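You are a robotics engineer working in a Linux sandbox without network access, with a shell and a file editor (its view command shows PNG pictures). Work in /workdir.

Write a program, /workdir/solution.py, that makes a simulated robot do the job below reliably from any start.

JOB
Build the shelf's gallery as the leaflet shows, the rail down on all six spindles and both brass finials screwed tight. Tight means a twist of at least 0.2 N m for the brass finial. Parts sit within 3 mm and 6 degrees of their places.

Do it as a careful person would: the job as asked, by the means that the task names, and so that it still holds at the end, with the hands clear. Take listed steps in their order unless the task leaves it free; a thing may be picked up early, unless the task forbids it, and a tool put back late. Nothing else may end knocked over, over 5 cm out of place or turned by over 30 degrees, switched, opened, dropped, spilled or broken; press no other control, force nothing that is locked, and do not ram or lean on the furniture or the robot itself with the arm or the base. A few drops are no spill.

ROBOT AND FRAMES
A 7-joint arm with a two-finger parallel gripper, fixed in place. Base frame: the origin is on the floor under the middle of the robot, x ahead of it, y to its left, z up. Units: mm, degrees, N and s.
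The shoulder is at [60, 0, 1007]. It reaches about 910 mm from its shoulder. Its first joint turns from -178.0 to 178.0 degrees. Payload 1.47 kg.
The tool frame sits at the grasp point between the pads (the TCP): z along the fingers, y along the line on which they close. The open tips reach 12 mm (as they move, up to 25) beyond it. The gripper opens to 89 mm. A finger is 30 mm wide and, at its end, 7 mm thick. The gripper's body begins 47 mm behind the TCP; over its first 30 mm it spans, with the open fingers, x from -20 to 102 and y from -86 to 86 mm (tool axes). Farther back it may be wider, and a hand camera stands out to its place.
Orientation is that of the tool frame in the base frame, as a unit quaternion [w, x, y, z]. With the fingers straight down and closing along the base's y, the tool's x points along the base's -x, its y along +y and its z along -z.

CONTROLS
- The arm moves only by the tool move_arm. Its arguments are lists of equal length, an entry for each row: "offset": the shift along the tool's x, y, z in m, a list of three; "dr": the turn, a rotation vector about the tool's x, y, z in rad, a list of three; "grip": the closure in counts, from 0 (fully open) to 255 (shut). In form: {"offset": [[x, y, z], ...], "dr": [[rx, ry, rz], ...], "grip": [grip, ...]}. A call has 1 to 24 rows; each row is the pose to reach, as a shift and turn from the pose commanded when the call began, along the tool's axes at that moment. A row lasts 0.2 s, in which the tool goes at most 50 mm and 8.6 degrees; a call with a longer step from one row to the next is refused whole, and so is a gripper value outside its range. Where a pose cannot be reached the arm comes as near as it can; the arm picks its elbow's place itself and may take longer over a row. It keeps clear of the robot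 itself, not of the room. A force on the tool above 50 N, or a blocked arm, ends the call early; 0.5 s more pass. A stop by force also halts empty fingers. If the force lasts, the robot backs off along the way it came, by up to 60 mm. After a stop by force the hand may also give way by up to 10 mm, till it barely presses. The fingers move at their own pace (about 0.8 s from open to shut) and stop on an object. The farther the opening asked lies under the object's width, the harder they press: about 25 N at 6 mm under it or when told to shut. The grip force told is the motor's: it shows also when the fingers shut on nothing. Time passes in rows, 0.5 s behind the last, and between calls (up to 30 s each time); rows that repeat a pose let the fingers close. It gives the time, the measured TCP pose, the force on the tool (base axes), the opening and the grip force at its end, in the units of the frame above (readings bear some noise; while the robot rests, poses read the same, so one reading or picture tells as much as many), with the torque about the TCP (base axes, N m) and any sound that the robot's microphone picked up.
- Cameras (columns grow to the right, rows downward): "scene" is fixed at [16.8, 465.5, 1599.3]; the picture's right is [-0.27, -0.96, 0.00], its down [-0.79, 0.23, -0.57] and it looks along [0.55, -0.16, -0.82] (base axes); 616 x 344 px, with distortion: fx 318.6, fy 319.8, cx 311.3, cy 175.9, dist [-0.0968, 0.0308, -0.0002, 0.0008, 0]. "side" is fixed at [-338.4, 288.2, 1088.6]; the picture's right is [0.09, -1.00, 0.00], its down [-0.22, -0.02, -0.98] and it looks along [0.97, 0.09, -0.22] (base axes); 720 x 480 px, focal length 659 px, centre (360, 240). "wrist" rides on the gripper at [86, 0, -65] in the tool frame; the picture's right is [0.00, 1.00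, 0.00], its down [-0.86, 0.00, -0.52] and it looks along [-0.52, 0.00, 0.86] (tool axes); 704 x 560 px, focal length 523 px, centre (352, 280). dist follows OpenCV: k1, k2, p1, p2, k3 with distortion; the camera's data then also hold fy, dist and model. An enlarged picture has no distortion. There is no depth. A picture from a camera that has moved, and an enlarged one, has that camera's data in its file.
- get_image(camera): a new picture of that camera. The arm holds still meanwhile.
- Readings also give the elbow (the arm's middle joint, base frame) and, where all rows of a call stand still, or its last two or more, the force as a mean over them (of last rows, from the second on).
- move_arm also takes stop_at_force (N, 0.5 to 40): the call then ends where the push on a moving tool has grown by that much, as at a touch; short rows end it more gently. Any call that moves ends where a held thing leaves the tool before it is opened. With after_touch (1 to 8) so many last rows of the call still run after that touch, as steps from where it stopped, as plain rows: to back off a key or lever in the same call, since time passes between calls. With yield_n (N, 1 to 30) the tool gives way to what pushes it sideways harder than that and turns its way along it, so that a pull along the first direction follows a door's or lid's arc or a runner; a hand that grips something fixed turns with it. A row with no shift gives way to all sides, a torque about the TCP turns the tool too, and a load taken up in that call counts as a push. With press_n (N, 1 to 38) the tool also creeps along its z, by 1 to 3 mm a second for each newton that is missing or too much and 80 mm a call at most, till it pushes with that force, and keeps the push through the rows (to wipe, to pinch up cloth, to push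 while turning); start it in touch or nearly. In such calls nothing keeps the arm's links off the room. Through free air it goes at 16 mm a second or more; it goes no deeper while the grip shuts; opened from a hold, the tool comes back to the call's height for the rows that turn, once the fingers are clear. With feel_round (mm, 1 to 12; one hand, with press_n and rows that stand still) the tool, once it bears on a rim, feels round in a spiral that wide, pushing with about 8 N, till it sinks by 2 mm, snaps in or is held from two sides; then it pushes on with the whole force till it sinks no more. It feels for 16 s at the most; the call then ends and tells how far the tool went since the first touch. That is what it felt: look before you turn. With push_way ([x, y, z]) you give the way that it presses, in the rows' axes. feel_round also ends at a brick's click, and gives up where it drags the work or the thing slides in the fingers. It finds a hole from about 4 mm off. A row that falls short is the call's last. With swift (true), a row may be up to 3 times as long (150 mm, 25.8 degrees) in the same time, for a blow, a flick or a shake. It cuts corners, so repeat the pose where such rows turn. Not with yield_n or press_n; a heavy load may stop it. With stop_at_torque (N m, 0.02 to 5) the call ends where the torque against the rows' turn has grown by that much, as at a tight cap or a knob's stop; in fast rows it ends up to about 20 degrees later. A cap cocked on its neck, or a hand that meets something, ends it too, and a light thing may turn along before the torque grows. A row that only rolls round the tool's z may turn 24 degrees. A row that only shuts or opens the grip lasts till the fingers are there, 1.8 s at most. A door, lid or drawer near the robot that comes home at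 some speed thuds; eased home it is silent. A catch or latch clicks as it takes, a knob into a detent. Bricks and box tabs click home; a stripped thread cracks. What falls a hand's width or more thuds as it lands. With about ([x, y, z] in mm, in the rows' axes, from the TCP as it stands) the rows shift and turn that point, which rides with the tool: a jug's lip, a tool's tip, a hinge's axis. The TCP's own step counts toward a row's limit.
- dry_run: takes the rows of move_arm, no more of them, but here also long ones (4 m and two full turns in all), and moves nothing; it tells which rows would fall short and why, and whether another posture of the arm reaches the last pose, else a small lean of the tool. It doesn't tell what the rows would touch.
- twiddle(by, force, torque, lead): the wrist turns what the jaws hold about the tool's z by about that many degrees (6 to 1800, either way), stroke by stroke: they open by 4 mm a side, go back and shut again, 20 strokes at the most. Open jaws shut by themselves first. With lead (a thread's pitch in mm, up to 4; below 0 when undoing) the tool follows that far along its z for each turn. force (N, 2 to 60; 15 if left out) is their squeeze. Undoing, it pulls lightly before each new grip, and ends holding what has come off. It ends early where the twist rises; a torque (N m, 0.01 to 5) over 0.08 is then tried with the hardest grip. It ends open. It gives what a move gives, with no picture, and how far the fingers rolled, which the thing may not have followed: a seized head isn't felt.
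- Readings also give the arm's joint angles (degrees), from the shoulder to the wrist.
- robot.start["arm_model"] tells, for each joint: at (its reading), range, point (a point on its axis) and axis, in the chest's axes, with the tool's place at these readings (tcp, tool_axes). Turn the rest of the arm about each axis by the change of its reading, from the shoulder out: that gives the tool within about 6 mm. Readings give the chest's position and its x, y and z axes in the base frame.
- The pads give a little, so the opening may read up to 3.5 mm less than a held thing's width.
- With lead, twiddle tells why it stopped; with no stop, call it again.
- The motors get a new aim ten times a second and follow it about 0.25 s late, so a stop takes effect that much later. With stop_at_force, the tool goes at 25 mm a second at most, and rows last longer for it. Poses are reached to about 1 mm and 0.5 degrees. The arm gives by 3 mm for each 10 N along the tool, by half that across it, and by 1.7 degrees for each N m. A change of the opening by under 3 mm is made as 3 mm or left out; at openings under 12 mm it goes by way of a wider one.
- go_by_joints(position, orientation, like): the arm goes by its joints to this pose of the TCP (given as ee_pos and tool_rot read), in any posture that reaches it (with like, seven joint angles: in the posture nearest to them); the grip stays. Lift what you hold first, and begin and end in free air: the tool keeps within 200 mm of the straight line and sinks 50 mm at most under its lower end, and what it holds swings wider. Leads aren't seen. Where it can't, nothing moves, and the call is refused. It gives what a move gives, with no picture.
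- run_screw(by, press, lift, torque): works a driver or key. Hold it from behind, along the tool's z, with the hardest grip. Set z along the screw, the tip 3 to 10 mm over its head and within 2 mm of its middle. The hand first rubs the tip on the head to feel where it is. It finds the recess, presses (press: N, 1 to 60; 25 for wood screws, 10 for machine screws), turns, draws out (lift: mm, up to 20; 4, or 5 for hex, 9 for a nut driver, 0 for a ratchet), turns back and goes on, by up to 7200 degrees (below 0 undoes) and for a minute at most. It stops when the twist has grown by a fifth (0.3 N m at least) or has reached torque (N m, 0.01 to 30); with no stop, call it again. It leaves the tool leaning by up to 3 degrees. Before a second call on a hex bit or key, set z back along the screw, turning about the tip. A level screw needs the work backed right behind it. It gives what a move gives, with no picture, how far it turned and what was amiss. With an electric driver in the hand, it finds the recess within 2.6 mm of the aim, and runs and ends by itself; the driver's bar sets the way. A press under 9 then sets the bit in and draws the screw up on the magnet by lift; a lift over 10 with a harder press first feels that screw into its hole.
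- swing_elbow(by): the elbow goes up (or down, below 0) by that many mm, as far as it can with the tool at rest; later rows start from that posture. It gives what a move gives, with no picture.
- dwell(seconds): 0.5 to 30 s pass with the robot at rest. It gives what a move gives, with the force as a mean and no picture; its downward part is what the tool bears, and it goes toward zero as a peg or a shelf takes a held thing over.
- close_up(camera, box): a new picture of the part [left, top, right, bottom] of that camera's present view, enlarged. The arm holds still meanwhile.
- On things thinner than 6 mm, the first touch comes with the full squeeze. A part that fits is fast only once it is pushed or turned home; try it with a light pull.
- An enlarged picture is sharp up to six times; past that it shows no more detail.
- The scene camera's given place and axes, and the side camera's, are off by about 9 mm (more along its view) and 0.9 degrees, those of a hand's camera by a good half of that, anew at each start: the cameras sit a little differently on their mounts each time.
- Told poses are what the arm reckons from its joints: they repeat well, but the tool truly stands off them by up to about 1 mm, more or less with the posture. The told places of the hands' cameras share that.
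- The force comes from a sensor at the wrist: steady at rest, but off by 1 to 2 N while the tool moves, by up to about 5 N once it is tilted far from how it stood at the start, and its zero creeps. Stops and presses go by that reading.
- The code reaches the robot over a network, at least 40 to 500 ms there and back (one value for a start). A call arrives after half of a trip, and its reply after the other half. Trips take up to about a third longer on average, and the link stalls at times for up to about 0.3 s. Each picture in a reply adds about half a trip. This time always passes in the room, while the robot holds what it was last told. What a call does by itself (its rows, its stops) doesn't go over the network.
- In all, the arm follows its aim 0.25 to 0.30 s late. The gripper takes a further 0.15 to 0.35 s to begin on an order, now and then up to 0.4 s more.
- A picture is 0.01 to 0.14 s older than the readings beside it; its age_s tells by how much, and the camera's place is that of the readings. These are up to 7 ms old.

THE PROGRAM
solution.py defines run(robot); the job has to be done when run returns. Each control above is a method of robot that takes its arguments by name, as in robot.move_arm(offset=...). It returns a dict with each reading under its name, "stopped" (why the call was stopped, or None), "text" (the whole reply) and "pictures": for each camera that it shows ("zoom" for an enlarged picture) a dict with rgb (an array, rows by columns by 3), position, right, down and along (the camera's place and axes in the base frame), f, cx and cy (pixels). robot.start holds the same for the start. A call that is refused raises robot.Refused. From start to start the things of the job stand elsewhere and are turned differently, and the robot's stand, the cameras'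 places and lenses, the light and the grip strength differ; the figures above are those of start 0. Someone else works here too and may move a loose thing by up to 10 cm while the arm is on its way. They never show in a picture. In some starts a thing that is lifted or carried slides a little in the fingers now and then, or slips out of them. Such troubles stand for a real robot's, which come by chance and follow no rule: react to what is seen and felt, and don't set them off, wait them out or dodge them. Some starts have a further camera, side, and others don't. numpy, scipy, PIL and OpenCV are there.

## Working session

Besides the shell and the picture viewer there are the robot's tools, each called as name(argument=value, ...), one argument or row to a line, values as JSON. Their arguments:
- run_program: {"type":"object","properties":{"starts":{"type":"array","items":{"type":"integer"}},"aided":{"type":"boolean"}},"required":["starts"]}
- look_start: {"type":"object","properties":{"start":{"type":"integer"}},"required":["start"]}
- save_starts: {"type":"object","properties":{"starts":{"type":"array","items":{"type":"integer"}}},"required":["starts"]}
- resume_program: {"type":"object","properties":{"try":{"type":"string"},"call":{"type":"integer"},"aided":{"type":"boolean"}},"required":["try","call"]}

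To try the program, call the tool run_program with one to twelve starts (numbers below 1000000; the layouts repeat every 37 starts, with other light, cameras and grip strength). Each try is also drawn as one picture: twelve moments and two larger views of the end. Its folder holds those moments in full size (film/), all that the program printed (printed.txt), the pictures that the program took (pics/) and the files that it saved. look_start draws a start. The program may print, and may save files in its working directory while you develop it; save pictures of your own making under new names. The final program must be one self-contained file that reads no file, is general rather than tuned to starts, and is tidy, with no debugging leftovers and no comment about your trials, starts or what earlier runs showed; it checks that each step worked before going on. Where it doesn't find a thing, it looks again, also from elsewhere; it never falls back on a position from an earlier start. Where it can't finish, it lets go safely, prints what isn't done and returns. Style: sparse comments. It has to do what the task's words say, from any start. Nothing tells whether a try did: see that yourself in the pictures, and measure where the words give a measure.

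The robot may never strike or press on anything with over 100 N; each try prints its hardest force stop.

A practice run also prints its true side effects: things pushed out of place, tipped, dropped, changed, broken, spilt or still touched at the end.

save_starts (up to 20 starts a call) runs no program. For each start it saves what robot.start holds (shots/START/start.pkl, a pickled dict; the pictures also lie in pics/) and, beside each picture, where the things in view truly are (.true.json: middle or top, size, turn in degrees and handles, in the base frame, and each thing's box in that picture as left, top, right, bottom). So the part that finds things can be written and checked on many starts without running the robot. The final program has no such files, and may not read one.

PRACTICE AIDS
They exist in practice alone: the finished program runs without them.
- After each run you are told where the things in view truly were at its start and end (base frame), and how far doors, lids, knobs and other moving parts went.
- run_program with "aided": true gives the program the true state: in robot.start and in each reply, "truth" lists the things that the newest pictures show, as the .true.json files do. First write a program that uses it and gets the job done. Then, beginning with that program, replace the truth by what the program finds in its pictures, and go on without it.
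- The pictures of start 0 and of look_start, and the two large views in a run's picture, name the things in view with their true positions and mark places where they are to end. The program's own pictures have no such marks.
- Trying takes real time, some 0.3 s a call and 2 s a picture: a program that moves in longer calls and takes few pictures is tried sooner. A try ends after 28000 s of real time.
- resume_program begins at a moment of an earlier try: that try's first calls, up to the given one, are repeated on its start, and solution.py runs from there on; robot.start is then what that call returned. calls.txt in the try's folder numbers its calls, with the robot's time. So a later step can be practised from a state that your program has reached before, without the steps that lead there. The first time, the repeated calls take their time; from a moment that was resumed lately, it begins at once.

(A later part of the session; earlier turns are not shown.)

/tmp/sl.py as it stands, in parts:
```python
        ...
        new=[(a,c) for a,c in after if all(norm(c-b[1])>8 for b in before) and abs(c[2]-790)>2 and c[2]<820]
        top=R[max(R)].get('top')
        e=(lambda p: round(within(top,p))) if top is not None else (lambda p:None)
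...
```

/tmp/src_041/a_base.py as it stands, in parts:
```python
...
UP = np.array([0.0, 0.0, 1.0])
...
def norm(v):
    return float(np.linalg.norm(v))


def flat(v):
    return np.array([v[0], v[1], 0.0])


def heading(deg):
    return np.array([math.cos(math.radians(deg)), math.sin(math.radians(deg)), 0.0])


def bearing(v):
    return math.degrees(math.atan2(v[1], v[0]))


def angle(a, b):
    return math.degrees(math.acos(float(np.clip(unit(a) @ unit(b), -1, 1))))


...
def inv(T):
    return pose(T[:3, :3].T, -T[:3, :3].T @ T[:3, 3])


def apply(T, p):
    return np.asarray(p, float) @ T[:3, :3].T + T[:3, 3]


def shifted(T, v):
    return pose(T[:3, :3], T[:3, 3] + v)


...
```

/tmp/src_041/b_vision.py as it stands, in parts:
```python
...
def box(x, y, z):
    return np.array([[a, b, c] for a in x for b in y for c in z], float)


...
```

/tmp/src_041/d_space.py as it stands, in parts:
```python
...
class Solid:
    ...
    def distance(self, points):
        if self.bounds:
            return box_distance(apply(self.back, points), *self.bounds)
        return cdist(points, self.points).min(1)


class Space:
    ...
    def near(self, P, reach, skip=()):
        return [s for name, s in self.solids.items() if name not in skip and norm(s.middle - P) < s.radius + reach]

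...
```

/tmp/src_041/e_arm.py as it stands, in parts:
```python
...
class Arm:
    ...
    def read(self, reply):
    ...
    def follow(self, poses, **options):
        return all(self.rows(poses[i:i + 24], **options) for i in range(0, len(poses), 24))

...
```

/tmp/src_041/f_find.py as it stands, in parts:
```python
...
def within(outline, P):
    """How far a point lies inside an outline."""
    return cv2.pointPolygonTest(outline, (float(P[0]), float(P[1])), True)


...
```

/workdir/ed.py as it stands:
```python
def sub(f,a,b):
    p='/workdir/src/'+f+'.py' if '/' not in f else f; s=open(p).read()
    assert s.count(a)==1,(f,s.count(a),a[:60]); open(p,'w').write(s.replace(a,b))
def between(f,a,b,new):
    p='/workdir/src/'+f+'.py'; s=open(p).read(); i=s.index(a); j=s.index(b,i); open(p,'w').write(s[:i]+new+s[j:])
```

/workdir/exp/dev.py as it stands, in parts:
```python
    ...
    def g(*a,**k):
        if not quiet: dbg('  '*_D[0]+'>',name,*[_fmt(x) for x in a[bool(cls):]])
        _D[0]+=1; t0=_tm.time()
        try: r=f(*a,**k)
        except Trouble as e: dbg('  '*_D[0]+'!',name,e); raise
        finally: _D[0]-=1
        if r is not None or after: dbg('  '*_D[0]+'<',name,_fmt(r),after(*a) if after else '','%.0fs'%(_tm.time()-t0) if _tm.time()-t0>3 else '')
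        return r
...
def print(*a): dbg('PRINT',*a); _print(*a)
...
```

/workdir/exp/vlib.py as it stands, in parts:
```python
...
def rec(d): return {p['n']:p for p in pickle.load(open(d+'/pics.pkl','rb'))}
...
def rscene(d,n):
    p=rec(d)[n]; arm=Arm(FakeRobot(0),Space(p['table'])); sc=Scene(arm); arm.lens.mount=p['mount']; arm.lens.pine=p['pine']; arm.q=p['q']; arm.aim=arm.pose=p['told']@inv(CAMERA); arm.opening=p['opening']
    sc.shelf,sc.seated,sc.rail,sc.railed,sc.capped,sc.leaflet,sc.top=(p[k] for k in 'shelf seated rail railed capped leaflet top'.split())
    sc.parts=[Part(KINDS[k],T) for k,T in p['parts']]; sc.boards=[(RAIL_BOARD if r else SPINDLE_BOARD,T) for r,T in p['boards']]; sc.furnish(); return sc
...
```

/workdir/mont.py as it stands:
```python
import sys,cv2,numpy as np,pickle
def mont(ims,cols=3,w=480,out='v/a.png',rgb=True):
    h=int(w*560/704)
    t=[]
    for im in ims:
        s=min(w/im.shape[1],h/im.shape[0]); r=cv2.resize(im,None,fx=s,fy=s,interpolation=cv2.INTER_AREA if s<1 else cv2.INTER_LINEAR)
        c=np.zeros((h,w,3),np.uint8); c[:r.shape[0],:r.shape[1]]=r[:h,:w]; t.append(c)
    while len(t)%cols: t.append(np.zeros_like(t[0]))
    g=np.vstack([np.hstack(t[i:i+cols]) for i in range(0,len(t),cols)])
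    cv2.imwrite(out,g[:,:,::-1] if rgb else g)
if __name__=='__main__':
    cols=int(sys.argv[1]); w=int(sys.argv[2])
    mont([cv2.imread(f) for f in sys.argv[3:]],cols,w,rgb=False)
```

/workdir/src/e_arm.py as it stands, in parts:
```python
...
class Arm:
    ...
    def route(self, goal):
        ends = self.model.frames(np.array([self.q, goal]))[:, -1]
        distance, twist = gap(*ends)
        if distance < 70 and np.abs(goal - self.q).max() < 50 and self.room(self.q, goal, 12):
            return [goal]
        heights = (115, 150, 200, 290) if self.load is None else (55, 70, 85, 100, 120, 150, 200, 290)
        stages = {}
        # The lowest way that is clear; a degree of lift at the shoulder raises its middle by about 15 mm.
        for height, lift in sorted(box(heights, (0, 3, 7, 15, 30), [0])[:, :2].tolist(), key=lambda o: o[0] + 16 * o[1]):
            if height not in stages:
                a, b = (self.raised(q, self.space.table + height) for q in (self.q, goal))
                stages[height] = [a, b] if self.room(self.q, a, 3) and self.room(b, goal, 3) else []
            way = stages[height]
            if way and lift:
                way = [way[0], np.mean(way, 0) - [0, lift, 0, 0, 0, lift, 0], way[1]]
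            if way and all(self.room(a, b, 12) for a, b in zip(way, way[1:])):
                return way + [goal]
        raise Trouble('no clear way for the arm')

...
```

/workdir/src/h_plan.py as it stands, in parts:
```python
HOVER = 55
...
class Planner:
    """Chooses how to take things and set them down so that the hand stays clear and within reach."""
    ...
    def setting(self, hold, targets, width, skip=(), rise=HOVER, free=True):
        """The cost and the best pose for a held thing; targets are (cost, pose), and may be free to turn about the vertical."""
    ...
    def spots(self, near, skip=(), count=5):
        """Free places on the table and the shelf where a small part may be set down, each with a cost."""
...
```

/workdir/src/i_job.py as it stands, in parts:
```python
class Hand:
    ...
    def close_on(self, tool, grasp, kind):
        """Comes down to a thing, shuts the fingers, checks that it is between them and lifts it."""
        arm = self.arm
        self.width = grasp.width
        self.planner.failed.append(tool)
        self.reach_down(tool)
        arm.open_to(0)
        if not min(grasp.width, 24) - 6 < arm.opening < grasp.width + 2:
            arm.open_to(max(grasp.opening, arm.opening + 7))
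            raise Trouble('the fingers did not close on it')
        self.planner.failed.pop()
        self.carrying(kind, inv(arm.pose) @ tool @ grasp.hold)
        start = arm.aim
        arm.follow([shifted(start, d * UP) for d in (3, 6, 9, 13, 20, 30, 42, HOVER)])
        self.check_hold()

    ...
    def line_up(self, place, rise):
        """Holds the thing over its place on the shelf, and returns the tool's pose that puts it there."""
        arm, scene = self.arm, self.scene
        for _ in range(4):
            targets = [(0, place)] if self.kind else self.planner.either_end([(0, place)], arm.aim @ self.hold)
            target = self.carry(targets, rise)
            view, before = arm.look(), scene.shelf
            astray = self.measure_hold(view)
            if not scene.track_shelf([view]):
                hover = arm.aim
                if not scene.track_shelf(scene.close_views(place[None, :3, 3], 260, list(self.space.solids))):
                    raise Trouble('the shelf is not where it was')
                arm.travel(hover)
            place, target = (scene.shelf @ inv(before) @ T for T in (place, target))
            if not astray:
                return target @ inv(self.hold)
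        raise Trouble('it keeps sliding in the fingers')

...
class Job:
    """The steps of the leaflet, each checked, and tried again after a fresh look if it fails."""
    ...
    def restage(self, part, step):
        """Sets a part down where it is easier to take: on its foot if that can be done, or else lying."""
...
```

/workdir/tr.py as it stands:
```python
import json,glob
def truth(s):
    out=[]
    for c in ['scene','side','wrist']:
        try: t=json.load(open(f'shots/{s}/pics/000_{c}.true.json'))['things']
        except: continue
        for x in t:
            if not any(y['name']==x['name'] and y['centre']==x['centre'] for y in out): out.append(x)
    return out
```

```bash
cd /workdir && sed -i 's/        top=R\[max(R)\]/        if not R: continue\n        top=R[max(R)]/' /tmp/sl.py && python3 /tmp/sl.py | tail -n 13; sed -n 268,300p runs/045_start64/log.txt | cut -c1-260; sed -n 170,190p runs/045_start60/log.txt | cut -c1-200
```

```text
025_start7 427 go_b [101. 570. 851.] edge 167 [('brass finial', [18.0, 549.0, 752.0], 85, 117)]
029_start50 244 move [374. 278. 778.] edge 79 [('lery spindle', [373.0, 338.0, 748.0], 60, 120), ('gallery rail', [302.0, 308.0, 763.0], 78, 48)]
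029_start50 348 go_b [516. 264. 908.] edge 169 []
034_start128 56 go_b [668. 189. 913.] edge 186 [('lery spindle', [730.0, 149.0, 757.0], 73, 202), ('lery spindle', [759.0, 239.0, 759.0], 104, 247)]
034_start50 369 go_b [628. 119. 824.] edge 150 [('brass finial', [600.0, 54.0, 752.0], 71, 85), ('brass finial', [568.0, 46.0, 787.0], 95, 56), ('brass finial', [568.0, 46.0, 755.0], 95, 56)]
035_start31 328 move [424. 623. 798.] edge 204 [('brass finial', [484.0, 663.0, 754.0], 72, 133)]
035_start32 252 go_b [445. 180. 876.] edge 166 [('gallery rail', [434.0, 133.0, 752.0], 49, 125)]
041_start54 264 go_b [471. 403. 897.] edge 190 [('gallery rail', [444.0, 379.0, 746.0], 36, 154)]
041_start54 335 go_b [389. 320. 814.] edge 74 [('gallery rail', [388.0, 320.0, 802.0], 1, 72)]
041_start73 129 go_b [379. 310. 842.] edge 105 [('gallery rail', [235.0, 146.0, 6.0], 218, -113)]
042_start29 49 move [416.  93. 828.] edge 31 [('gallery rail', [444.0, 293.0, 804.0], 202, 192)]
045_start59 294 go_b [626. -67. 830.] edge 63 [('brass finial', [154.0, 314.0, 12.0], 607, 1)]
045_start70 303 go_b [ 82. 516. 826.] edge 92 []
    #363 twiddle  {'by': 1080, 'force': 15, 'torque': 0.3, 'lead': 1} p [314.1 434.1 870.7] F [0.5 0.4 0.3] w 37.2  mean force: [0.38, 0.47, 0.23] ft_torque: [-0.09, 0.1, 0.0] fingers rolled: 1060.0 strokes: 7
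    #364 twiddle  {'by': 1080, 'force': 15, 'torque': 0.3, 'lead': 1} p [314.  434.5 869.2] F [0.6 0.4 0.2] w 36.4  mean force: [0.55, 0.4, 0.32] ft_torque: [-0.09, 0.1, 0.02] fingers rolled: 890.0 strokes: 6
    #365 twiddle  {'by': 1080, 'force': 15, 'torque': 0.3, 'lead': 1} p [313.  433.6 868.3] F [0.4 0.3 0. ] w 37.2  mean force: [0.36, 0.35, 0.0] ft_torque: [-0.07, 0.06, 0.01] fingers rolled: 442.0 strokes: 8
    #366 twiddle  {'by': 1080, 'force': 15, 'torque': 0.3, 'lead': 1} p [312.7 433.7 868.1] F [ 0.4  0.4 -0.1] w 37.2  mean force: [0.31, 0.32, -0.04] ft_torque: [-0.09, 0.06, 0.01] fingers rolled: 439.0 strokes: 8
    #367 move_arm 4  p [313.1 433.1 922.6] F [ 0.4  0.1 -0.2] w 37.6 
    < track_shelf True share 0.84 d [ 5.66 -1.83 -0.15] r [0.   0.   0.62] [369, 371] 
    standing finial -2.21 share 0.87 d [-0.22 -0.2  -2.21] r [ 0.65  0.1  -0.  ] [369, 371]
    ! screw the finial is not tight
  ! cap_next the finial is not tight
PRINT looking again: the finial is not tight
> put_away
> survey
  < track_shelf True share 0.71 d [4.92 0.   0.32] r [ 0.    0.   -0.02] [373, 375, 377] 
    standing finial -2.10 share 0.68 d [-0.01 -0.6  -2.1 ] r [ 0.89  0.51 -0.  ] [373, 375, 377]
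    standing finial -2.42 share 0.76 d [ 0.02  0.26 -2.42] r [-0.39 -0.02 -0.  ] [373, 375, 377]
  < audit None seated [0, 1, 2, 3, 4, 5, 6, 7] railed True capped {0, 7} 
  < take_stock None table 740.0 rail None boards 3 leaflet True parts  15s
> resume_screwing 0
  < track_shelf True share 0.74 d [5.14 0.06 0.36] r [ 0.    0.   -0.02] [391, 393, 395] 
    standing finial -2.74 share 0.75 d [-0.05  0.04 -2.74] r [-0.06 -0.08 -0.  ] [391, 393, 395]
    standing finial -1.97 share 0.82 d [-0.24 -0.23 -1.97] r [0.4  0.54 0.  ] [391, 393, 395]
  < audit None seated [0, 1, 2, 3, 4, 5, 6, 7] railed True capped {0, 7} 
  standing finial -2.74 share 0.75 d [-0.05  0.04 -2.74] r [-0.06 -0.08 -0.  ] [391, 393, 395]
  #398 move_arm 2  p [428.2 443.9 960.6] F [0.1 0.4 0. ] w 37.6 
  #401 move_arm 1  p [312.4 432.3 921.1] F [0.4 0.5 0. ] w 37.6 
  #402 move_arm 16 {'stop_at_force': 4.0} p [311.9 433.  866.6] F [0.2 0.5 0.2] w 37.2 
  > screw 0
    #403 twiddle  {'by': 1080, 'force': 15, 'torque': 0.3, 'lead': 1} p [312.  433.7 867.9] F [0.2 0.1 0.2] w 37.6 the twist at the wrist rose to the torque asked for mean force: [0.24, 0.17, 0.27] ft_torque: [-0.07, 0.05, 0.01] fingers rolled: 333.0 strokes: 
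    #404 move_arm 4  p [312.1 434.1 922.7] F [0.1 0.1 0. ] w 37.6 
    < track_shelf True share 0.85 d [ 4.66 -0.51  0.14] r [0.   0.   0.01] [406, 408] 
    standing finial -2.15 share 0.80 d [-0.12  0.05 -2.15] r [-0.49 -0.04  0.  ] [406, 408]
> put_away
PRINT the gallery is built
  < rail_grasp (173.35 G(psi0 lean30 x0 z24 open28.0 w22))  
  #244 move_arm 2  p [172.9 347.2 922.7] F [-0.4  0.  -0.3] w 27.8 
  hover fit share 1.00 d [-0.    0.42 -0.17] r [-0.01 -0.    0.05] [247]
  #248 move_arm 1  p [305.7 280.9 830.3] F [-0.4  0.1 -0.7] w 27.8 
  #249 move_arm 17 {'stop_at_force': 4.0} p [318.3 305.2 781.7] F [-0.4 -0.2 -0.9] w 27.8 
  #250 move_arm 2  p [318.3 305.  781.8] F [-1.1 -0.4 -0.5] w 21.8 
  #251 move_arm 8  p [318.5 304.3 836.4] F [-0.7 -0.2 -1.6] w 21.8 
  > mount_rail
      route [55, 150, 149, 117] turn 98
      REFUSED go_by_joints it found no way there; nothing moved [ 74.57 -30.43 -31.2  160.68 -28.72  18.04  97.  ] [318.19 304.5  930.25] [ 33.6  -1.   -2.3 151.7 -97.2 -12.3 160.5]
      REFUSED go_by_joints it found no way there; nothing moved [ 54.09 -15.72 -16.75 156.19 -62.96   2.87 128.75] [359.33 314.6  913.51] [ 33.6  -1.   -2.3 151.7 -97.2 -12.3 160.5]
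      #252 move_arm 3  p [347.5 316.  878.4] F [-0.1  0.1 -0.5] w 21.8 
      #253 move_arm 2  p [358.6 314.5 910.3] F [-0.5 -0.3 -1.1] w 21.8 
      #254 move_arm 1  p [358.3 314.6 910. ] F [-0.6 -0.1 -1.3] w 21.8 
      ! line_up the arm was stopped: fell short
    ! mount_rail the arm was stopped: fell short
  ! handle_rail the arm was stopped: fell short
PRINT looking again: the arm was stopped: fell short
> put_away
  #255 move_arm 3 {'stop_at_force': 4} p [358.2 314.4 910.1] F [-1.  -0.4 -1.3] w 21.8 
    route [98, 98, 69, 46] turn 97
```

```bash
cd /workdir && cat > exp/rs.py <<'E'
exec(open('/workdir/exp/vlib.py').read())
from multiprocessing import Pool
def cases(pat):
    out=[]
    for f in sorted(glob.glob(pat+'/log.txt')):
        L=open(f).read().split('\n')
        for i,l in enumerate(L):
            m=re.search(r'> restage (.*?)@\[(.*?)\]/(\d+) (\d)',l)
            if m:
                n=int(next(re.search(r'\[(\d+)\]$',x)[1] for x in L[i:] if 'hover fit' in x))
                out.append((f[:-8],n,m[1],np.array(m[2].split(),float),int(m[4])))
    return out
def one(c):
    d,n,name,P,step=c; sc=rscene(d,n); pl=Planner(sc); part=min(sc.parts,key=lambda p:norm(p.centre-P)); t=time.time(); res=[]
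    class H:
        def take(s,part,grasp): s.g=grasp
        def set_down(s,targets,m):
            c,T=pl.setting(s.g.hold,targets,s.g.width,[part],30); res.append('c%3.0f tilt%3.0f edge%3.0f z%2.0f far%3.0f lean%2.0f'%(c,angle(T[:3,2],UP),within(sc.top,T[:3,3]),T[2,3]-sc.space.table,norm(T[:3,3]-P),angle((T@inv(s.g.hold))[:3,2],-UP)))
    j=Job.__new__(Job); j.planner=pl; j.hand=H(); j.scene=sc
    try: j.restage(part,step)
    except Trouble as e: res.append(str(e))
    return '%s %s %3.0f e%3.0f s%d > %s %.0fs'%(d[14:],name[:3],angle(part.axis,UP),within(sc.top,P),step,res[0],time.time()-t)
if __name__=='__main__':
    for r in Pool(2).imap(one,cases('runs/045_*')): print(r,flush=True)
E
timeout 570 python3 exp/rs.py > /tmp/rs0.txt; PYTHONPATH=. python3 - <<'E'
from ed import *
between('h_plan','    def spots(self','class RodSearch','''    def spots(self, near, skip=(), count=5):
        """Free places to set down a small part, each with a cost; the best lie well away from the table's edge."""
        scene, shoulder = self.scene, flat(self.arm.model.shoulder)
        middle = bearing(scene.shelf[:3, 3] - shoulder)
        places = [shoulder + r * heading(middle + d) + self.space.table * UP for r in range(420, 691, 30) for d in range(-54, 55, 3)]
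        places = [P for P in places if within(scene.top, P) > 50] + list(apply(scene.shelf, box(range(-160, 161, 40), [60], [0])))
        rated = []
        for P in places:
            solids = self.space.near(P, 130, skip)
            low = min([s.distance(P[None] + 5 * UP)[0] for s in solids if s.points[:, 2].max() > P[2] + 2], default=130)
            high = min([s.distance(P[None] + 40 * UP)[0] for s in solids if s.points[:, 2].max() > P[2] + 30], default=130)
            if low > 28:
                reach = 0.1 * abs(norm(flat(P) - shoulder) - 520) + 0.03 * norm(P - near)
                brink = 0.5 * max(0, 180 - within(scene.top, P))
                rated.append((0.3 * max(0, 110 - high) + 0.4 * max(0, 55 - low) + reach + brink, P))
        chosen = []
        for cost, P in sorted(rated, key=lambda r: r[0]):
            if len(chosen) < count and all(norm(P - Q) > 70 for _, Q in chosen):
                chosen.append((cost, P))
        return [(cost - chosen[0][0], P) for cost, P in chosen]


''')
E
timeout 570 python3 exp/rs.py > /tmp/rs1.txt; paste /tmp/rs0.txt <(cut -d'>' -f2 /tmp/rs1.txt)
```

```text
59 fin  76 e225 s0 > c 39 tilt 10 edge 62 z20 far282 lean26 4s	 c 39 tilt 10 edge246 z20 far 89 lean32 3s
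59 fin  92 e177 s0 > c 23 tilt 76 edge 55 z13 far209 lean14 4s	 c 47 tilt 10 edge255 z20 far147 lean56 5s
59 fin  77 e 56 s1 > c 37 tilt 10 edge 55 z20 far  8 lean32 3s	 c 37 tilt 10 edge263 z20 far329 lean32 6s
60 fin  78 e211 s0 > c 13 tilt104 edge 50 z13 far308 lean 1 1s	 c  2 tilt104 edge272 z35 far181 lean 1 2s
60 fin  77 e 57 s1 > c 47 tilt 10 edge 50 z20 far 11 lean38 5s	 c 54 tilt 10 edge157 z20 far145 lean38 10s
60 fin  77 e228 s0 > c 28 tilt 76 edge 53 z13 far280 lean29 1s	 c 24 tilt 76 edge164 z13 far188 lean28 1s
60 fin  77 e 52 s1 > c 28 tilt 10 edge 53 z20 far  7 lean32 5s	 c 37 tilt 10 edge164 z20 far150 lean32 13s
61 fin  77 e179 s0 > c 59 tilt104 edge 53 z13 far809 lean16 1s	 c 57 tilt104 edge249 z35 far394 lean16 1s
61 fin  76 e 50 s1 > c 40 tilt 10 edge 59 z20 far496 lean32 9s	 c 44 tilt 10 edge249 z42 far314 lean20 27s
61 fin  92 e246 s0 > c 31 tilt 10 edge 53 z20 far194 lean32 3s	 c 37 tilt 10 edge162 z20 far106 lean32 9s
62 pos  90 e265 s0 > c 25 tilt104 edge150 z19 far210 lean 8 2s	 c 11 tilt104 edge273 z41 far187 lean 8 2s
62 fin  77 e109 s0 > c 33 tilt 10 edge 82 z20 far 37 lean32 4s	 c 34 tilt 10 edge172 z20 far 80 lean32 8s
62 fin  92 e219 s0 > c 17 tilt104 edge292 z13 far 98 lean 1 3s	 c 47 tilt 10 edge292 z20 far 98 lean38 3s
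62 fin  75 e302 s1 > c 58 tilt 10 edge292 z20 far 12 lean38 1s	 c 47 tilt 10 edge292 z20 far 12 lean38 1s
63 fin  91 e 90 s0 > c 32 tilt 10 edge 67 z20 far 38 lean32 1s	 c 29 tilt 10 edge168 z20 far568 lean32 3s
63 fin  76 e231 s0 > c 12 tilt 76 edge127 z13 far142 lean14 2s	 c  8 tilt 76 edge179 z13 far 52 lean14 3s
63 fin  77 e126 s1 > c 26 tilt 10 edge127 z20 far  8 lean32 6s	 c 24 tilt 10 edge179 z20 far106 lean32 6s
64 fin  77 e 88 s0 > c 27 tilt 10 edge 91 z20 far 41 lean32 6s	 c 31 tilt 10 edge173 z20 far 92 lean32 5s
64 fin  77 e 68 s0 > c 39 tilt 10 edge 78 z20 far 15 lean32 7s	 c 31 tilt 10 edge259 z20 far424 lean32 5s
65 fin  74 e 66 s0 > c 38 tilt 10 edge 89 z20 far 31 lean32 7s	 c 35 tilt 10 edge142 z20 far 77 lean32 13s
65 fin  75 e 76 s0 > c 27 tilt 10 edge 57 z20 far 53 lean32 7s	 c 39 tilt 10 edge173 z20 far134 lean32 13s
67 fin 144 e166 s0 > c  7 tilt104 edge 76 z13 far163 lean 1 1s	 c  2 tilt104 edge278 z35 far312 lean 1 2s
67 fin  76 e 82 s1 > c 30 tilt 10 edge 76 z20 far 10 lean38 6s	 c 31 tilt 10 edge173 z20 far500 lean32 17s
67 fin  74 e136 s0 > c 57 tilt 10 edge 66 z20 far 74 lean56 4s	 c 42 tilt  0 edge172 z19 far 50 lean66 3s
68 fin  92 e174 s0 > c 36 tilt 10 edge118 z20 far543 lean26 4s	 c 30 tilt 10 edge151 z20 far518 lean26 7s
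68 fin  92 e194 s0 > c 32 tilt 10 edge 70 z20 far253 lean32 3s	 c 33 tilt 10 edge151 z20 far210 lean32 5s
69 fin  78 e253 s0 > c 34 tilt 10 edge 62 z20 far276 lean32 2s	 c 32 tilt 10 edge316 z20 far275 lean32 2s
69 fin  75 e 18 s0 > c 19 tilt 76 edge119 z13 far238 lean 0 6s	 c  3 tilt 76 edge331 z13 far324 lean 0 5s
69 fin  75 e119 s1 > c 44 tilt 10 edge119 z20 far  7 lean32 4s	 c 32 tilt 10 edge331 z20 far280 lean32 2s
70 fin 142 e 90 s0 > c 42 tilt104 edge 88 z13 far 69 lean39 1s	 c 26 tilt104 edge177 z13 far105 lean16 1s
70 fin  74 e 93 s1 > c 45 tilt 10 edge 88 z20 far 12 lean38 6s	 c 47 tilt 10 edge177 z20 far101 lean38 7s
70 fin  75 e 95 s0 > c 45 tilt 10 edge 87 z20 far 17 lean38 6s	 c 47 tilt 10 edge176 z20 far102 lean38 7s
70 fin  76 e 86 s1 > c 45 tilt 10 edge 87 z20 far  8 lean38 5s	 c 47 tilt 10 edge176 z20 far106 lean38 6s
71 fin  74 e204 s0 > c 20 tilt 10 edge104 z20 far108 lean26 4s	 c 32 tilt 10 edge170 z20 far 50 lean32 3s
71 fin  89 e280 s0 > c 14 tilt 76 edge125 z13 far178 lean 0 2s	 c  3 tilt 76 edge170 z13 far565 lean 0 2s
71 fin  78 e126 s1 > c 30 tilt 10 edge125 z20 far  8 lean32 8s	 c 45 tilt 10 edge170 z20 far470 lean38 6s
```

```bash
cd /workdir && PYTHONPATH=. python3 - <<'E'
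from ed import *
sub('h_plan',"0.03 * norm(P - near)","0.08 * norm(P - near) + 0.5 * (P[2] - self.space.table)")
sub('i_job',"for _ in range(4):\n            arm.twiddle","for _ in range(6):\n            arm.twiddle")
sub('i_job',"arm.follow([shifted(start, d * UP) for d in (3, 6, 9, 13, 20, 30, 42, HOVER)])","arm.follow([shifted(start, d * UP) for d in (3, 6, 9, 13, 19, 26) + (() if kind else (38, HOVER))])")
sub('e_arm',"(55, 70, 85, 100, 120, 150, 200, 290)","(28, 40, 55, 70, 85, 100, 120, 150, 200, 290)")
E
timeout 570 python3 exp/rs.py > /tmp/rs1.txt; cat /tmp/rs1.txt
```

```text
59 fin  76 e225 s0 > c 39 tilt 10 edge246 z20 far 89 lean32 2s
59 fin  92 e177 s0 > c 48 tilt 10 edge255 z20 far147 lean56 3s
59 fin  77 e 56 s1 > c 35 tilt 10 edge152 z20 far111 lean32 3s
60 fin  78 e211 s0 > c 10 tilt104 edge222 z13 far170 lean14 1s
60 fin  77 e 57 s1 > c 54 tilt 10 edge157 z20 far145 lean38 3s
60 fin  77 e228 s0 > c 25 tilt 76 edge173 z13 far145 lean28 1s
60 fin  77 e 52 s1 > c 37 tilt 10 edge164 z20 far150 lean32 4s
61 fin  77 e179 s0 > c 65 tilt104 edge249 z35 far275 lean16 2s
61 fin  76 e 50 s1 > c 44 tilt 10 edge119 z20 far384 lean32 22s
61 fin  92 e246 s0 > c 37 tilt 10 edge162 z20 far106 lean32 5s
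62 pos  90 e265 s0 > c 13 tilt104 edge175 z19 far141 lean 8 1s
62 fin  77 e109 s0 > c 34 tilt 10 edge172 z20 far 80 lean32 3s
62 fin  92 e219 s0 > c 47 tilt 10 edge292 z20 far 98 lean38 2s
62 fin  75 e302 s1 > c 47 tilt 10 edge292 z20 far 12 lean38 1s
63 fin  91 e 90 s0 > c 35 tilt 10 edge174 z20 far149 lean32 2s
63 fin  76 e231 s0 > c  8 tilt 76 edge179 z13 far 52 lean14 2s
63 fin  77 e126 s1 > c 24 tilt 10 edge179 z20 far106 lean32 5s
64 fin  77 e 88 s0 > c 31 tilt 10 edge173 z20 far 92 lean32 4s
64 fin  77 e 68 s0 > c 35 tilt 10 edge182 z20 far185 lean32 7s
65 fin  74 e 66 s0 > c 36 tilt 10 edge115 z20 far 56 lean32 7s
65 fin  75 e 76 s0 > c 38 tilt 10 edge173 z20 far134 lean32 4s
67 fin 144 e166 s0 > c 16 tilt104 edge154 z13 far 33 lean 1 1s
67 fin  76 e 82 s1 > c 32 tilt 10 edge142 z20 far108 lean38 8s
67 fin  74 e136 s0 > c 42 tilt  0 edge172 z19 far 50 lean66 2s
68 fin  92 e174 s0 > c 34 tilt 10 edge176 z20 far246 lean26 7s
68 fin  92 e194 s0 > c 38 tilt 10 edge177 z20 far165 lean32 4s
69 fin  78 e253 s0 > c 36 tilt 10 edge315 z20 far175 lean32 1s
69 fin  75 e 18 s0 > c  4 tilt 76 edge267 z13 far257 lean 0 5s
69 fin  75 e119 s1 > c 34 tilt 10 edge331 z20 far280 lean32 4s
70 fin 142 e 90 s0 > c 25 tilt104 edge177 z13 far105 lean16 1s
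70 fin  74 e 93 s1 > c 47 tilt 10 edge177 z20 far101 lean38 5s
70 fin  75 e 95 s0 > c 47 tilt 10 edge176 z20 far102 lean38 4s
70 fin  76 e 86 s1 > c 47 tilt 10 edge176 z20 far106 lean38 4s
71 fin  74 e204 s0 > c 34 tilt 10 edge182 z20 far 24 lean32 3s
71 fin  89 e280 s0 > c 17 tilt104 edge163 z13 far155 lean28 2s
71 fin  78 e126 s1 > c 26 tilt 10 edge136 z20 far 29 lean32 10s
```

```bash
cd /workdir && for s in 61 71 62 67; do echo == $s; grep -n -E "take_stock|PRINT looking|< inspect " runs/045_start$s/log.txt | sed 's/rail T.*leaflet True parts//; s/ spindle//g; s/share.*r \[[^]]*\]//' | cut -c1-520 | grep -B3 -A2 "PRINT" ; done
```

```text
== 61
3:< take_stock None table 739.5  green@[318.3 509.4 787.5]/0 green@[714.1   2.6 787.5]/0 post@[190.  566.2 767.8]/0 post@[806.2 110.7 776.9]/1 finial@[891.6  83.3 752.6]/78 finial@[339.  621.8 761.1]/92 white@[268.8 559.2 787.2]/0 white@[664.3  51.7 788.3]/0 white@[311.3 601.8 787.3]/1 white@[706.3  94.4 788.5]/0 124s
11:PRINT looking again: the white is not where it was
18:  < take_stock None table 739.5  green@[318.5 509.4 787.7]/0 green@[714.1   2.1 787.8]/0 post@[190.2 565.8 768.9]/0 post@[806.4 110.7 776.8]/1 finial@[338.8 621.7 761.2]/90 finial@[892.5  83.2 750.4]/79 white@[269.  559.1 787.6]/0 white@[664.3  51.3 788.7]/0 white@[706.5  94.  788.9]/0 white@[311.5 601.5 787.7]/1 55s
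23:  < take_stock None table 739.5  post@[806.2 110.6 777.2]/1 green@[318.2 509.6 788. ]/0 green@[714.    1.9 788.8]/0 post@[190.2 565.8 768.6]/0 finial@[891.6  83.1 752.1]/81 finial@[339.1 621.7 760.9]/92 white@[706.7  93.9 787.4]/1 white@[311.5 601.6 787.6]/1 white@[664.5  51.1 787.5]/1 white@[268.9 559.2 787.7]/0 60s
== 71
3:< take_stock None table 740.5  green@[181.8 557.  788.7]/0 green@[737.6 179.4 787.9]/0 post@[162.4 746.5 769.9]/1 post@[782.5 198.3 778.7]/1 finial@[650.8 182.9 752.5]/79 finial@[288.2 649.5 761.9]/90 white@[742.5 271.2 789.7]/0 white@[694.7 234.9 788.8]/0 white@[162.9 647.4 789.3]/0 white@[126.1 599.8 789.2]/0 119s
9:  < inspect white@[694.4 233.8 789.7]/0  [45, 47] 10s
31:PRINT looking again: the white is not where it was
37:  < take_stock None table 740.5  green@[181.6 557.1 788.1]/0 post@[782.6 198.4 777.8]/1 green@[737.6 179.4 787.8]/1 post@[162.4 746.8 768.8]/1 finial@[288.3 649.5 761.6]/93 finial@[651.5 177.7 752.1]/75 white@[742.6 271.4 788.9]/1 white@[126.2 599.9 788.9]/0 white@[163.1 647.5 788.9]/0 58s
42:  < take_stock None table 740.5  green@[737.4 179.6 789.5]/0 green@[181.4 557.3 788.4]/0 post@[162.1 746.8 769.3]/1 post@[782.3 198.5 778.9]/1 finial@[288.2 649.5 761. ]/92 finial@[651.  178.  752.8]/74 white@[742.1 271.5 789.5]/0 white@[125.7 600.1 788.4]/0 white@[162.7 647.6 788.6]/0 31s
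== 62
111:  < inspect post@[661.3 216.3 768.4]/0  [185, 187] 7s
131:  < inspect post@[238.2 642.  750.2]/90  [207, 210] 7s
151:  < inspect post@[ 34.  602.9 750.3]/90  [227, 229] 13s
172:PRINT looking again: a white is missing
179:  < take_stock None table 739.6  finial@[ 16.3 536.2 752.6]/76 finial@[625.7  80.9 761.1]/89 white@[124.5 494.1 764.5]/96 27s
181:  < inspect white@[124.2 494.1 764.4]/95  [268, 270] 21s
== 67
194:  < inspect finial@[ 61.3 672.4 751. ]/144  [271, 273] 7s
215:  < inspect finial@[ 65.  518.  753.3]/76  [290, 292] 5s
235:  < inspect finial@[ 63.7 511.  758.2]/0  [310, 312] 5s
261:PRINT looking again: the finial is not where it was
268:  < take_stock None table 739.6 rail None boards 3 leaflet True parts finial@[660.8   5.3 752.8]/74 9s
270:  < inspect finial@[660.7   5.5 753. ]/74  [359, 361] 8s
```

```bash
cd /workdir && cat > exp/tl.py <<'E'
exec(open('/workdir/exp/vlib.py').read())
d='runs/'+sys.argv[1]; R=rec(d); P=np.array(sys.argv[3:5],float); last=None
for n,p in sorted(R.items()):
    now=[(t['name'],np.round(t.get('centre') or t.get('middle')).tolist()) for t in p['truth'] or [] if sys.argv[2] in t['name'] and norm(np.array(t.get('centre') or t.get('middle'))[:2]-P)<110]
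    if now and now!=last: print(n,now); last=now
E
python3 exp/tl.py 045_start62 "white" 92 523; python3 exp/tl.py 045_start67 finial 606 64; sed -n 10,32p runs/045_start62/log.txt | cut -c1-170
```

```text
3 [('white gallery spindle', [92.0, 523.0, 787.0]), ('white gallery spindle', [134.0, 566.0, 787.0])]
155 [('white gallery spindle', [92.0, 523.0, 787.0])]
241 [('white gallery spindle', [123.0, 494.0, 764.0])]
3 [('brass finial', [606.0, 64.0, 761.0])]
58 [('brass finial', [657.0, 5.0, 752.0])]
373 [('brass finial', [600.0, -34.0, 786.0])]
380 [('brass finial', [601.0, -32.0, 755.0])]
    < fit_rail (T[281.8 220.3 763.1] z[-0.01 -0.01  1.  ] 0.85)  7s
  < inspect_rail None T[281.8 220.3 763.1] z[-0.01 -0.01  1.  ] 29s
  < rail_grasp (98.00 G(psi0 lean1 x-25 z18 open36.0 w22))  
> seat_next
  < inspect white spindle@[506.2  10.1 787.6]/0 share 0.76 d [0.03 0.01 0.  ] r [-0.01  0.06 -0.  ] [73, 76] 8s
  < grasp (8.55 G(psi0 lean0 x0 z16 open29.9 w16))  
  #77 move_arm 2  p [535.6  99.  873.7] F [-1.8 -0.3  0.4] w 29.6 
  hover fit share 0.84 d [ 0.1  -0.33 -0.35] r [-0.03 -0.19  0.  ] [81]
  #82 move_arm 1  p [506.   10.1 859.2] F [0.2 0.1 0. ] w 29.6 
  #83 move_arm 17 {'stop_at_force': 4.0} p [506.4   9.8 803.9] F [-0.1  0.1  0. ] w 29.6 
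  #84 move_arm 2  p [506.4   9.7 803.9] F [0.1 0.1 0. ] w 15.5 
  #85 move_arm 8  p [506.2   9.8 858.8] F [0.  0.2 0.1] w 15.5 
    route [65, 99, 99, 44] turn 25
    < measure_hold False share 0.84 d [ 1.23  0.13 -0.17] r 0.0 v89 
    < track_shelf True share 0.84 d [ 4.63 -0.65 -0.21] r [0.   0.   0.02] [89] 
  < line_up T[474.  224.4 806.6] z[-0.  0. -1.]  6s
  #90 move_arm 1  p [473.9 224.  834.4] F [-0.2  0.1 -0.2] w 15.5 
  #91 move_arm 10 {'stop_at_force': 3} p [473.8 224.4 813. ] F [-0.3  0.1  0. ] w 15.5 stopped in row 10: TOUCH
  #92 move_arm 10 {'press_n': 6, 'push_way': [0.002587241023208349, 0.002399416033275486, 0.9999937744689149], 'yield_n': 1} p [474.7 224.2 806.8] F [-1.3 -0.1  7.3] w 15
  #93 move_arm 3 {'stop_at_force': 5} p [473.8 224.3 806.7] F [0.1 0.  0.5] w 15.5 stopped in row 3: TOUCH
  #94 move_arm 2  p [472.9 224.3 806.7] F [0.  0.2 0. ] w 23.3 
  #95 move_arm 5  p [472.6 224.2 882.4] F [-0.2  0.  -0.2] w 23.3 
  standing white spindle 2.35 share 0.81 d [0.25 0.7  2.35] r [-0.51  0.3  -0.  ] [96]
```

```bash
cd /workdir && cat > /tmp/p.py <<'E'
exec(open('/workdir/exp/vlib.py').read())
d='runs/045_start62'; R=rec(d); last=None
for n,p in sorted(R.items()):
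    now=[(k[:5],T[:3,3].round(-1).tolist()) for k,T in p['parts'] if 'white' in k and T[1,3]>400]
    if now!=last: print(n,now); last=now
    if 150<n<245: print('   ',n,[np.round(t.get('centre') or t.get('middle')).tolist() for t in p['truth'] if 'white' in t['name'] and (t.get('centre') or t.get('middle'))[1]>450])
E
python3 /tmp/p.py; sed -n 131,165p runs/045_start62/log.txt | cut -c1-150
```

```text
3 []
33 [('white', [140.0, 570.0, 790.0]), ('white', [90.0, 520.0, 790.0])]
125 [('white', [130.0, 570.0, 790.0])]
147 [('white', [140.0, 570.0, 790.0])]
155 []
    155 [[92.0, 523.0, 787.0]]
    162 [[92.0, 523.0, 787.0]]
    164 [[92.0, 523.0, 787.0]]
    166 [[92.0, 523.0, 787.0]]
    169 [[92.0, 523.0, 787.0]]
    177 [[92.0, 523.0, 787.0]]
    183 [[92.0, 523.0, 787.0]]
    185 [[92.0, 523.0, 787.0]]
    187 [[92.0, 523.0, 787.0]]
    191 [[92.0, 523.0, 787.0]]
    197 [[92.0, 523.0, 787.0]]
    204 [[92.0, 523.0, 787.0]]
    207 [[92.0, 523.0, 787.0]]
    210 [[92.0, 523.0, 787.0]]
    215 [[92.0, 523.0, 787.0]]
    227 [[92.0, 523.0, 787.0]]
    229 [[92.0, 523.0, 787.0]]
    233 [[92.0, 523.0, 787.0]]
    241 [[123.0, 494.0, 764.0]]
268 [('white', [120.0, 490.0, 760.0])]
282 []
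  < inspect post@[238.2 642.  750.2]/90 share 0.86 d [0.03 0.   0.04] r [-0.05  0.   -0.  ] [207, 210] 7s
  < grasp (inf None)  
  > restage post@[238.2 642.  750.2]/90 0
    < grasp (inf None)  
    < grasp (113.06 G(psi-105 lean15 x6 z18 open64.0 w58))  
    #211 move_arm 2  p [233.7 637.9 878.6] F [ 0.   0.2 -0.2] w 64.4 
    hover fit share 0.92 d [-0.72  0.63 -0.07] r [ 0.13  0.65 -0.  ] [215]
    #216 move_arm 1  p [238.1 642.7 824.4] F [ 0.1  0.1 -0.2] w 64.4 
    #217 move_arm 16 {'stop_at_force': 4.0} p [238.4 642.3 769.8] F [0.2 0.3 0. ] w 64.4 
    #218 move_arm 2  p [238.4 642.5 770.3] F [0.1 0.3 1. ] w 21.1 
    #219 move_arm 8  p [238.5 642.5 825.1] F [ 0.3  0.1 -0.3] w 21.1 
    > set_down list8 False
        route [53, 53, 54, 29] turn 109
        #222 move_arm 1  p [ 34.1 594.4 804.4] F [-0.5  0.2 -0.4] w 21.1 
        #223 move_arm 14 {'stop_at_force': 2.5} p [ 34.6 594.4 776. ] F [-0.3  0.   0. ] w 21.1 stopped in row 12: TOUCH
      < land -0.77  8s
      #224 move_arm 2  p [ 34.6 594.4 776.1] F [-0.3  0.1 -0.3] w 64.8 
      #225 move_arm 4  p [ 40.6 592.1 830.3] F [-0.5  0.1 -0.3] w 64.8 
    < set_down post@[ 33.6 599.7 757.3]/104  10s
  < restage post@[ 33.6 599.7 757.3]/104  25s
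  < inspect post@[ 34.  602.9 750.3]/90 share 0.90 d [-0.02  0.    0.01] r [-0. -0.  0.] [227, 229] 13s
  < grasp (121.89 G(psi-42 lean48 x-9 z20 open38 w24))  6s
  #230 move_arm 2  p [ 61.3 593.8 882.5] F [-0.4 -0.1 -0.3] w 38.1 
  hover fit share 0.91 d [-0.71  0.12  0.25] r [-0.18  0.25 -0.  ] [233]
  #234 move_arm 1  p [ 31.9 594.2 825.8] F [ 1.4  0.7 -0.8] w 38.1 
  #235 move_arm 16 {'stop_at_force': 4.0} p [ 32.2 594.4 771.2] F [ 1.4  0.9 -0.8] w 38.1 
  #236 move_arm 2  p [ 32.1 594.5 771.4] F [ 1.3  1.  -0.6] w 21.1 
  #237 move_arm 8  p [ 32.  594.1 826.3] F [ 1.3  0.3 -1. ] w 21.1 
    route [54, 99, 124, 124] turn 132
    REFUSED go_by_joints it found no way there; nothing moved [ 80.58  35.24   0.38  82.16 -25.09  96.84 -34.  ] [243.13 463.45 901.02] [ 94.9  25.1  
    < measure_hold False share 0.85 d [1.06 0.14 0.66] r 0.4 v241 
    < track_shelf True share 0.79 d [5.65 0.28 0.87] r [0.   0.   0.01] [241] 
  < line_up T[243.1 463.9 799. ] z[ 0.34 -0.58 -0.74]  11s
  #242 move_arm 1  p [242.9 463.8 899. ] F [-0.9 -0.2  0.6] w 21.1 
  #243 move_arm 10 {'stop_at_force': 3} p [242.7 464.  874. ] F [-0.9 -0.3  0.4] w 21.1 
```

```bash
cd /workdir && sed -n 1,201p src/f_find.py
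```

```text
class Part:
    def __init__(self, kind, T):
        self.kind, self.pose = kind, T

    @property
    def centre(self):
        return self.pose[:3, 3]

    @property
    def axis(self):
        return self.pose[:3, 2]


def hole_contour(view, T, centres, radius):
    points, normals = [np.zeros((0, 3))], [np.zeros((0, 2))]
    for centre in centres:
        rim = ring(radius, 0, 16) + centre
        if view.sees(apply(T, rim), 6).all():
            points.append(rim)
            normals.append(unit(view.project(apply(T, rim + ring(0.1, 0, 16))) - view.project(apply(T, rim))))
    return np.vstack(points), np.vstack(normals), 'dark'


def visible(view, T, contour, space=None, skip=()):
    """The contour without what the fingers or other things hide."""
    out = []
    for points, normals, tint in contour:
        world = apply(T, points)
        keep = view.sees(world, 4)
        if space and keep.any():
            keep[keep] = ~space.hidden(view.eye, world[keep], skip)
        out.append((points[keep], normals[keep], tint))
    return out


def fit_block(views, T0, corners, tint, reaches, spreads=(6, 6, 1.5, 3), space=None, skip=()):
    """Fits a box that lies flat."""
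    return fit(lambda x: slid(T0, x), spreads, views,
               lambda view, T: visible(view, T, [(*outline(view, T, [corners], 5), tint)], space, skip), reaches)


def fit_part(views, part, reaches, spreads=(5, 5, 5, 12, 12), space=None, skip=()):
    T, share = fit(lambda x: nudged(part.pose, x), spreads, views,
                   lambda view, T: visible(view, T, part.kind.contour(view, T), space, [part, *skip]), reaches)
    return Part(part.kind, T), share


def fit_held(view, kind, hold):
    """A part's pose in the fingers and the share of its edges that show; it may have slid or swung from hold."""
    expected = len(kind.creases(view, view.tool @ hold)[0][0])

    def fitted(start, spreads, reaches=(0.9, 0.6, 0.4)):
        T, share = fit(lambda x: view.tool @ nudged(start, x), spreads, [view], kind.creases, reaches)
        (points, normals, _), found = kind.creases(view, T)[0], inv(view.tool) @ T
        if len(points) < 12:
            return -math.inf, found, 0.0
        offset, strength = find_edges(view, view.project(apply(T, points)), normals, None, 2.0)
        match = np.mean(np.exp(-0.8 * offset ** 2) * ramp(strength, 0.01, 0.05)) * math.sqrt(len(points) / max(len(points), expected))
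        return match - 0.012 * np.log1p(np.square(gap(found, hold)) / 2.25).sum(), found, share

    slopes = [cv2.Sobel(cv2.GaussianBlur(view.logs.mean(2), (0, 0), 0.9), cv2.CV_32F, *d) for d in ((1, 0), (0, 1))]
    slides = box(np.arange(-8, 8.1, 0.7), [0], np.arange(-16, 16.1, 0.7))

    def best_slide(deg):
        start = nudged(hold, [0, 0, 0, 0, deg])
        points, normals, _ = kind.creases(view, view.tool @ start)[0]
        if len(points) < 12:
            return 0.0, start
        uv, (nu, nv) = view.project(apply(view.tool @ start, points + slides[:, None])), normals.T
        du, dv = (sample(g, uv) for g in slopes)
        edge = np.clip(np.abs(du * nu + dv * nv) - 1.5 * np.abs(du * nv - dv * nu), 0, 0.15)
        score = np.mean(edge * view.inside(uv), 1)
        return score.max(), nudged(start, slides[score.argmax()])

    swung = [start for _, start in sorted(map(best_slide, np.arange(-40, 41, 2.5)), key=lambda r: -r[0])[:8]]
    options = [fitted(hold, (0.4, 0.5, 0.4, 0.5, 0.7))] + [fitted(start, (2, 0.5, 2, 0.5, 0.7)) for start in (hold, best_slide(0)[1])]
    options += [fitted(start, (6, 0.5, 6, 0.7, 8), (0.9, 0.6, 0.4, 0.4, 0.4)) for start in [hold] + swung]
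    return max(options, key=lambda o: o[0])[1:]


def find_row(views, level, seated, railed):
    """Roughly where the shelf's row is, from its holes and rods and from what already stands on it."""
    plan = Plan(views, level)
    if railed:
        return plan.match(rail_pattern(plan, level + 66), level, range(0, 180, 1))

    def widened(image_of, z):
        def image(view):
            scale = view.scale(view.on_level(view.centre, level))
            return cv2.dilate(image_of(view, scale), np.ones((int(12 * scale) | 1,) * 2, np.uint8))
        return plan.layer(image, level + z)

    holes = widened(lambda view, scale: ramp(view.spots(scale), 0.4, 0.7), 0)
    layers = {tint: widened(lambda view, _: view.colour(tint), 40) for tint in ('brass', 'green', 'white')}
    terms = []
    for k, (x, _, _) in enumerate(SLOTS):
        layer = layers[ROW[k].tint] if k in seated else layers['brass'] if ROW[k] is POST else holes
        terms.append((layer, 1 / 8, (x - 3, x + 3, -3, 3)))
        terms += [(layer, -1 / 16, (x + d - 3, x + d + 3, -3, 3)) for d in (-26, 26)]
    terms.append((layers['white'], -0.5 * (not seated), (-150, 150, -8, 8)))
    return plan.match(terms, level, np.arange(0, 360 if seated else 180, 1.5))


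def hole_centres(view, row):
    """The slots whose holes show in a picture, with the holes' middles."""
    scale = view.scale(row[:3, 3])
    spots = view.spots(scale) * view.free
    _, _, stats, centres = cv2.connectedComponentsWithStats((spots > 0.4).astype(np.uint8))
    area, longest = stats[:, 4] / scale ** 2, stats[:, 2:4].max(1) / scale
    centres = centres[(area > 12) & (area < 70) & (longest < 12)]
    out = []
    for slot in SLOTS[1:-1]:
        P = apply(row, slot)
        off = np.linalg.norm(view.on_level(centres, P[2]) - P, axis=1)
        if len(off) and off.min() < 20:
            middle = centres[off.argmin()]
            rim = view.project(P + ring(HOLE_RADIUS, 0, 24)) - view.project(P)
            normals = unit(np.roll(rim, -1, 0) - np.roll(rim, 1, 0))[:, ::-1] * [-1, 1]
            for _ in range(2):
                offset, _ = find_edges(view, middle + rim, normals, 'dark', 2)
                middle = middle + np.linalg.lstsq(normals, offset, rcond=None)[0]
            if view.sees(view.on_level(middle + 1.5 * rim, P[2]), 2).all():
                out.append((slot, middle))
    return out


def calibrate(views, row):
    """The camera's mount and the row's pose, from the holes seen from several sides, and the fit's error in pixels."""
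    sightings = [(view, slot, uv) for view in views for slot, uv in hole_centres(view, row)]
    if len(sightings) < 14:
        return np.eye(4), row, math.inf

    def misses(x):
        mount, T = nudged(np.eye(4), x[:6]), slid(row, x[6:])
        seen = [(view, apply(inv(view.told @ mount) @ T, slot), uv) for view, slot, uv in sightings]
        return np.concatenate([c[:2] / c[2] * view.f + view.centre - uv for view, c, uv in seen] + [x[:3] / 30])

    result = least_squares(misses, np.zeros(10), loss='soft_l1', f_scale=0.5)
    return nudged(np.eye(4), result.x[:6]), slid(row, result.x[6:]), np.percentile(np.abs(result.fun), 85)


def rail_pattern(plan, level):
    white = plan.layer(lambda view: view.colour('white'), level)
    return [(white, 1, (-197, 197, -6, 6))] + [(white, -0.5, (-200, 200, y, y + 10)) for y in (-28, 18)] \
        + [(white, -0.05, (x, x + 15, -6, 6)) for x in (-218, 203)]


def rail_contour(view, T):
    """The rail's outline, the edge between the two long faces that show, and its end holes."""
    eye, half = apply(inv(T), view.eye), RAIL.max(0)
    corner = np.sign(eye) * half
    contour = [(*outline(view, T, [RAIL], 3), 'white')]
    if np.all(np.abs(eye[1:]) - half[1:] > 0.12 * norm(eye[1:])):
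        points = box(np.arange(-195, 196, 4), [corner[1]], [corner[2]])
        along = view.project(apply(T, points + [1, 0, 0])) - view.project(apply(T, points))
        seen = view.inside(view.project(apply(T, points)), 4)
        contour.append((points[seen], unit(along[seen])[:, ::-1] * [1, -1], None))
    ends = [P for P in SLOTS[::7] + [0, 0, corner[2]] if angle(eye - P, corner * UP) < 60]
    return contour + [hole_contour(view, T, ends, HOLE_RADIUS + 0.3)]


def rail_sections(views, T):
    """Poses near T, rolled and shifted across, in which the rail's long edges lie on edges in the pictures."""
    span = np.arange(-24, 24.1, 0.5)
    grid = apply(T, box(np.arange(-190, 191, 10), span, span)).reshape(39, len(span) ** 2, 3)
    sections = []
    for view in views:
        uv = view.project(grid)[view.sees(grid[:, len(span) ** 2 // 2], 20)]
        if len(uv) > 4:
            slope = np.hypot(*np.gradient(view.logs.mean(2)))
            edges = np.sqrt(sample(slope, uv)).sum(0).reshape(len(span), -1)
            sections.append((edges - cv2.blur(edges, (11, 11)), apply(inv(T), view.eye)))
    shifts = box([0], span[26:-26], span[26:-26])
    rated = []
    for roll in range(0, 180, 5):
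        corners = RAIL[:4] @ turn([1, 0, 0], roll).T
        score = np.zeros(len(shifts))
        for edges, eye in sections:
            for corner in sorted(corners, key=lambda c: -c[1:] @ eye[1:])[:3]:
                score += sample(edges, ((shifts + corner)[None, :, :0:-1] + 24) * 2)[0]
        rated.append((score.max(), nudged(T, [*shifts[score.argmax()], roll])))
    return [T] + [start for _, start in sorted(rated, key=lambda r: -r[0])[:10]]


def fit_rail(views, T0, space=None):
    """The rail's pose near T0, whatever its roll, and the share of its edges that show."""
    def fitted(start, reaches, edges):
        return fit(lambda x: nudged(start, x), (8, 8, 8, 25, 3, 3), views,
                   lambda view, T: visible(view, T, rail_contour(view, T)[:edges], space, ['rail']), reaches)

    def best_near(*poses):
        return max((fitted(start, (2, 1.2, 0.8, 0.7), 3) for T in poses for start in rail_sections(views, T)), key=lambda r: r[1])

    best = best_near(T0, fitted(T0, (7, 4, 2), 1)[0])
    if best[1] < 0.8:
        best = best_near(best[0], *(nudged(T0, [0, 0, 0, 0, deg]) for deg in (-2, -1, 1, 2)))
    return best
```

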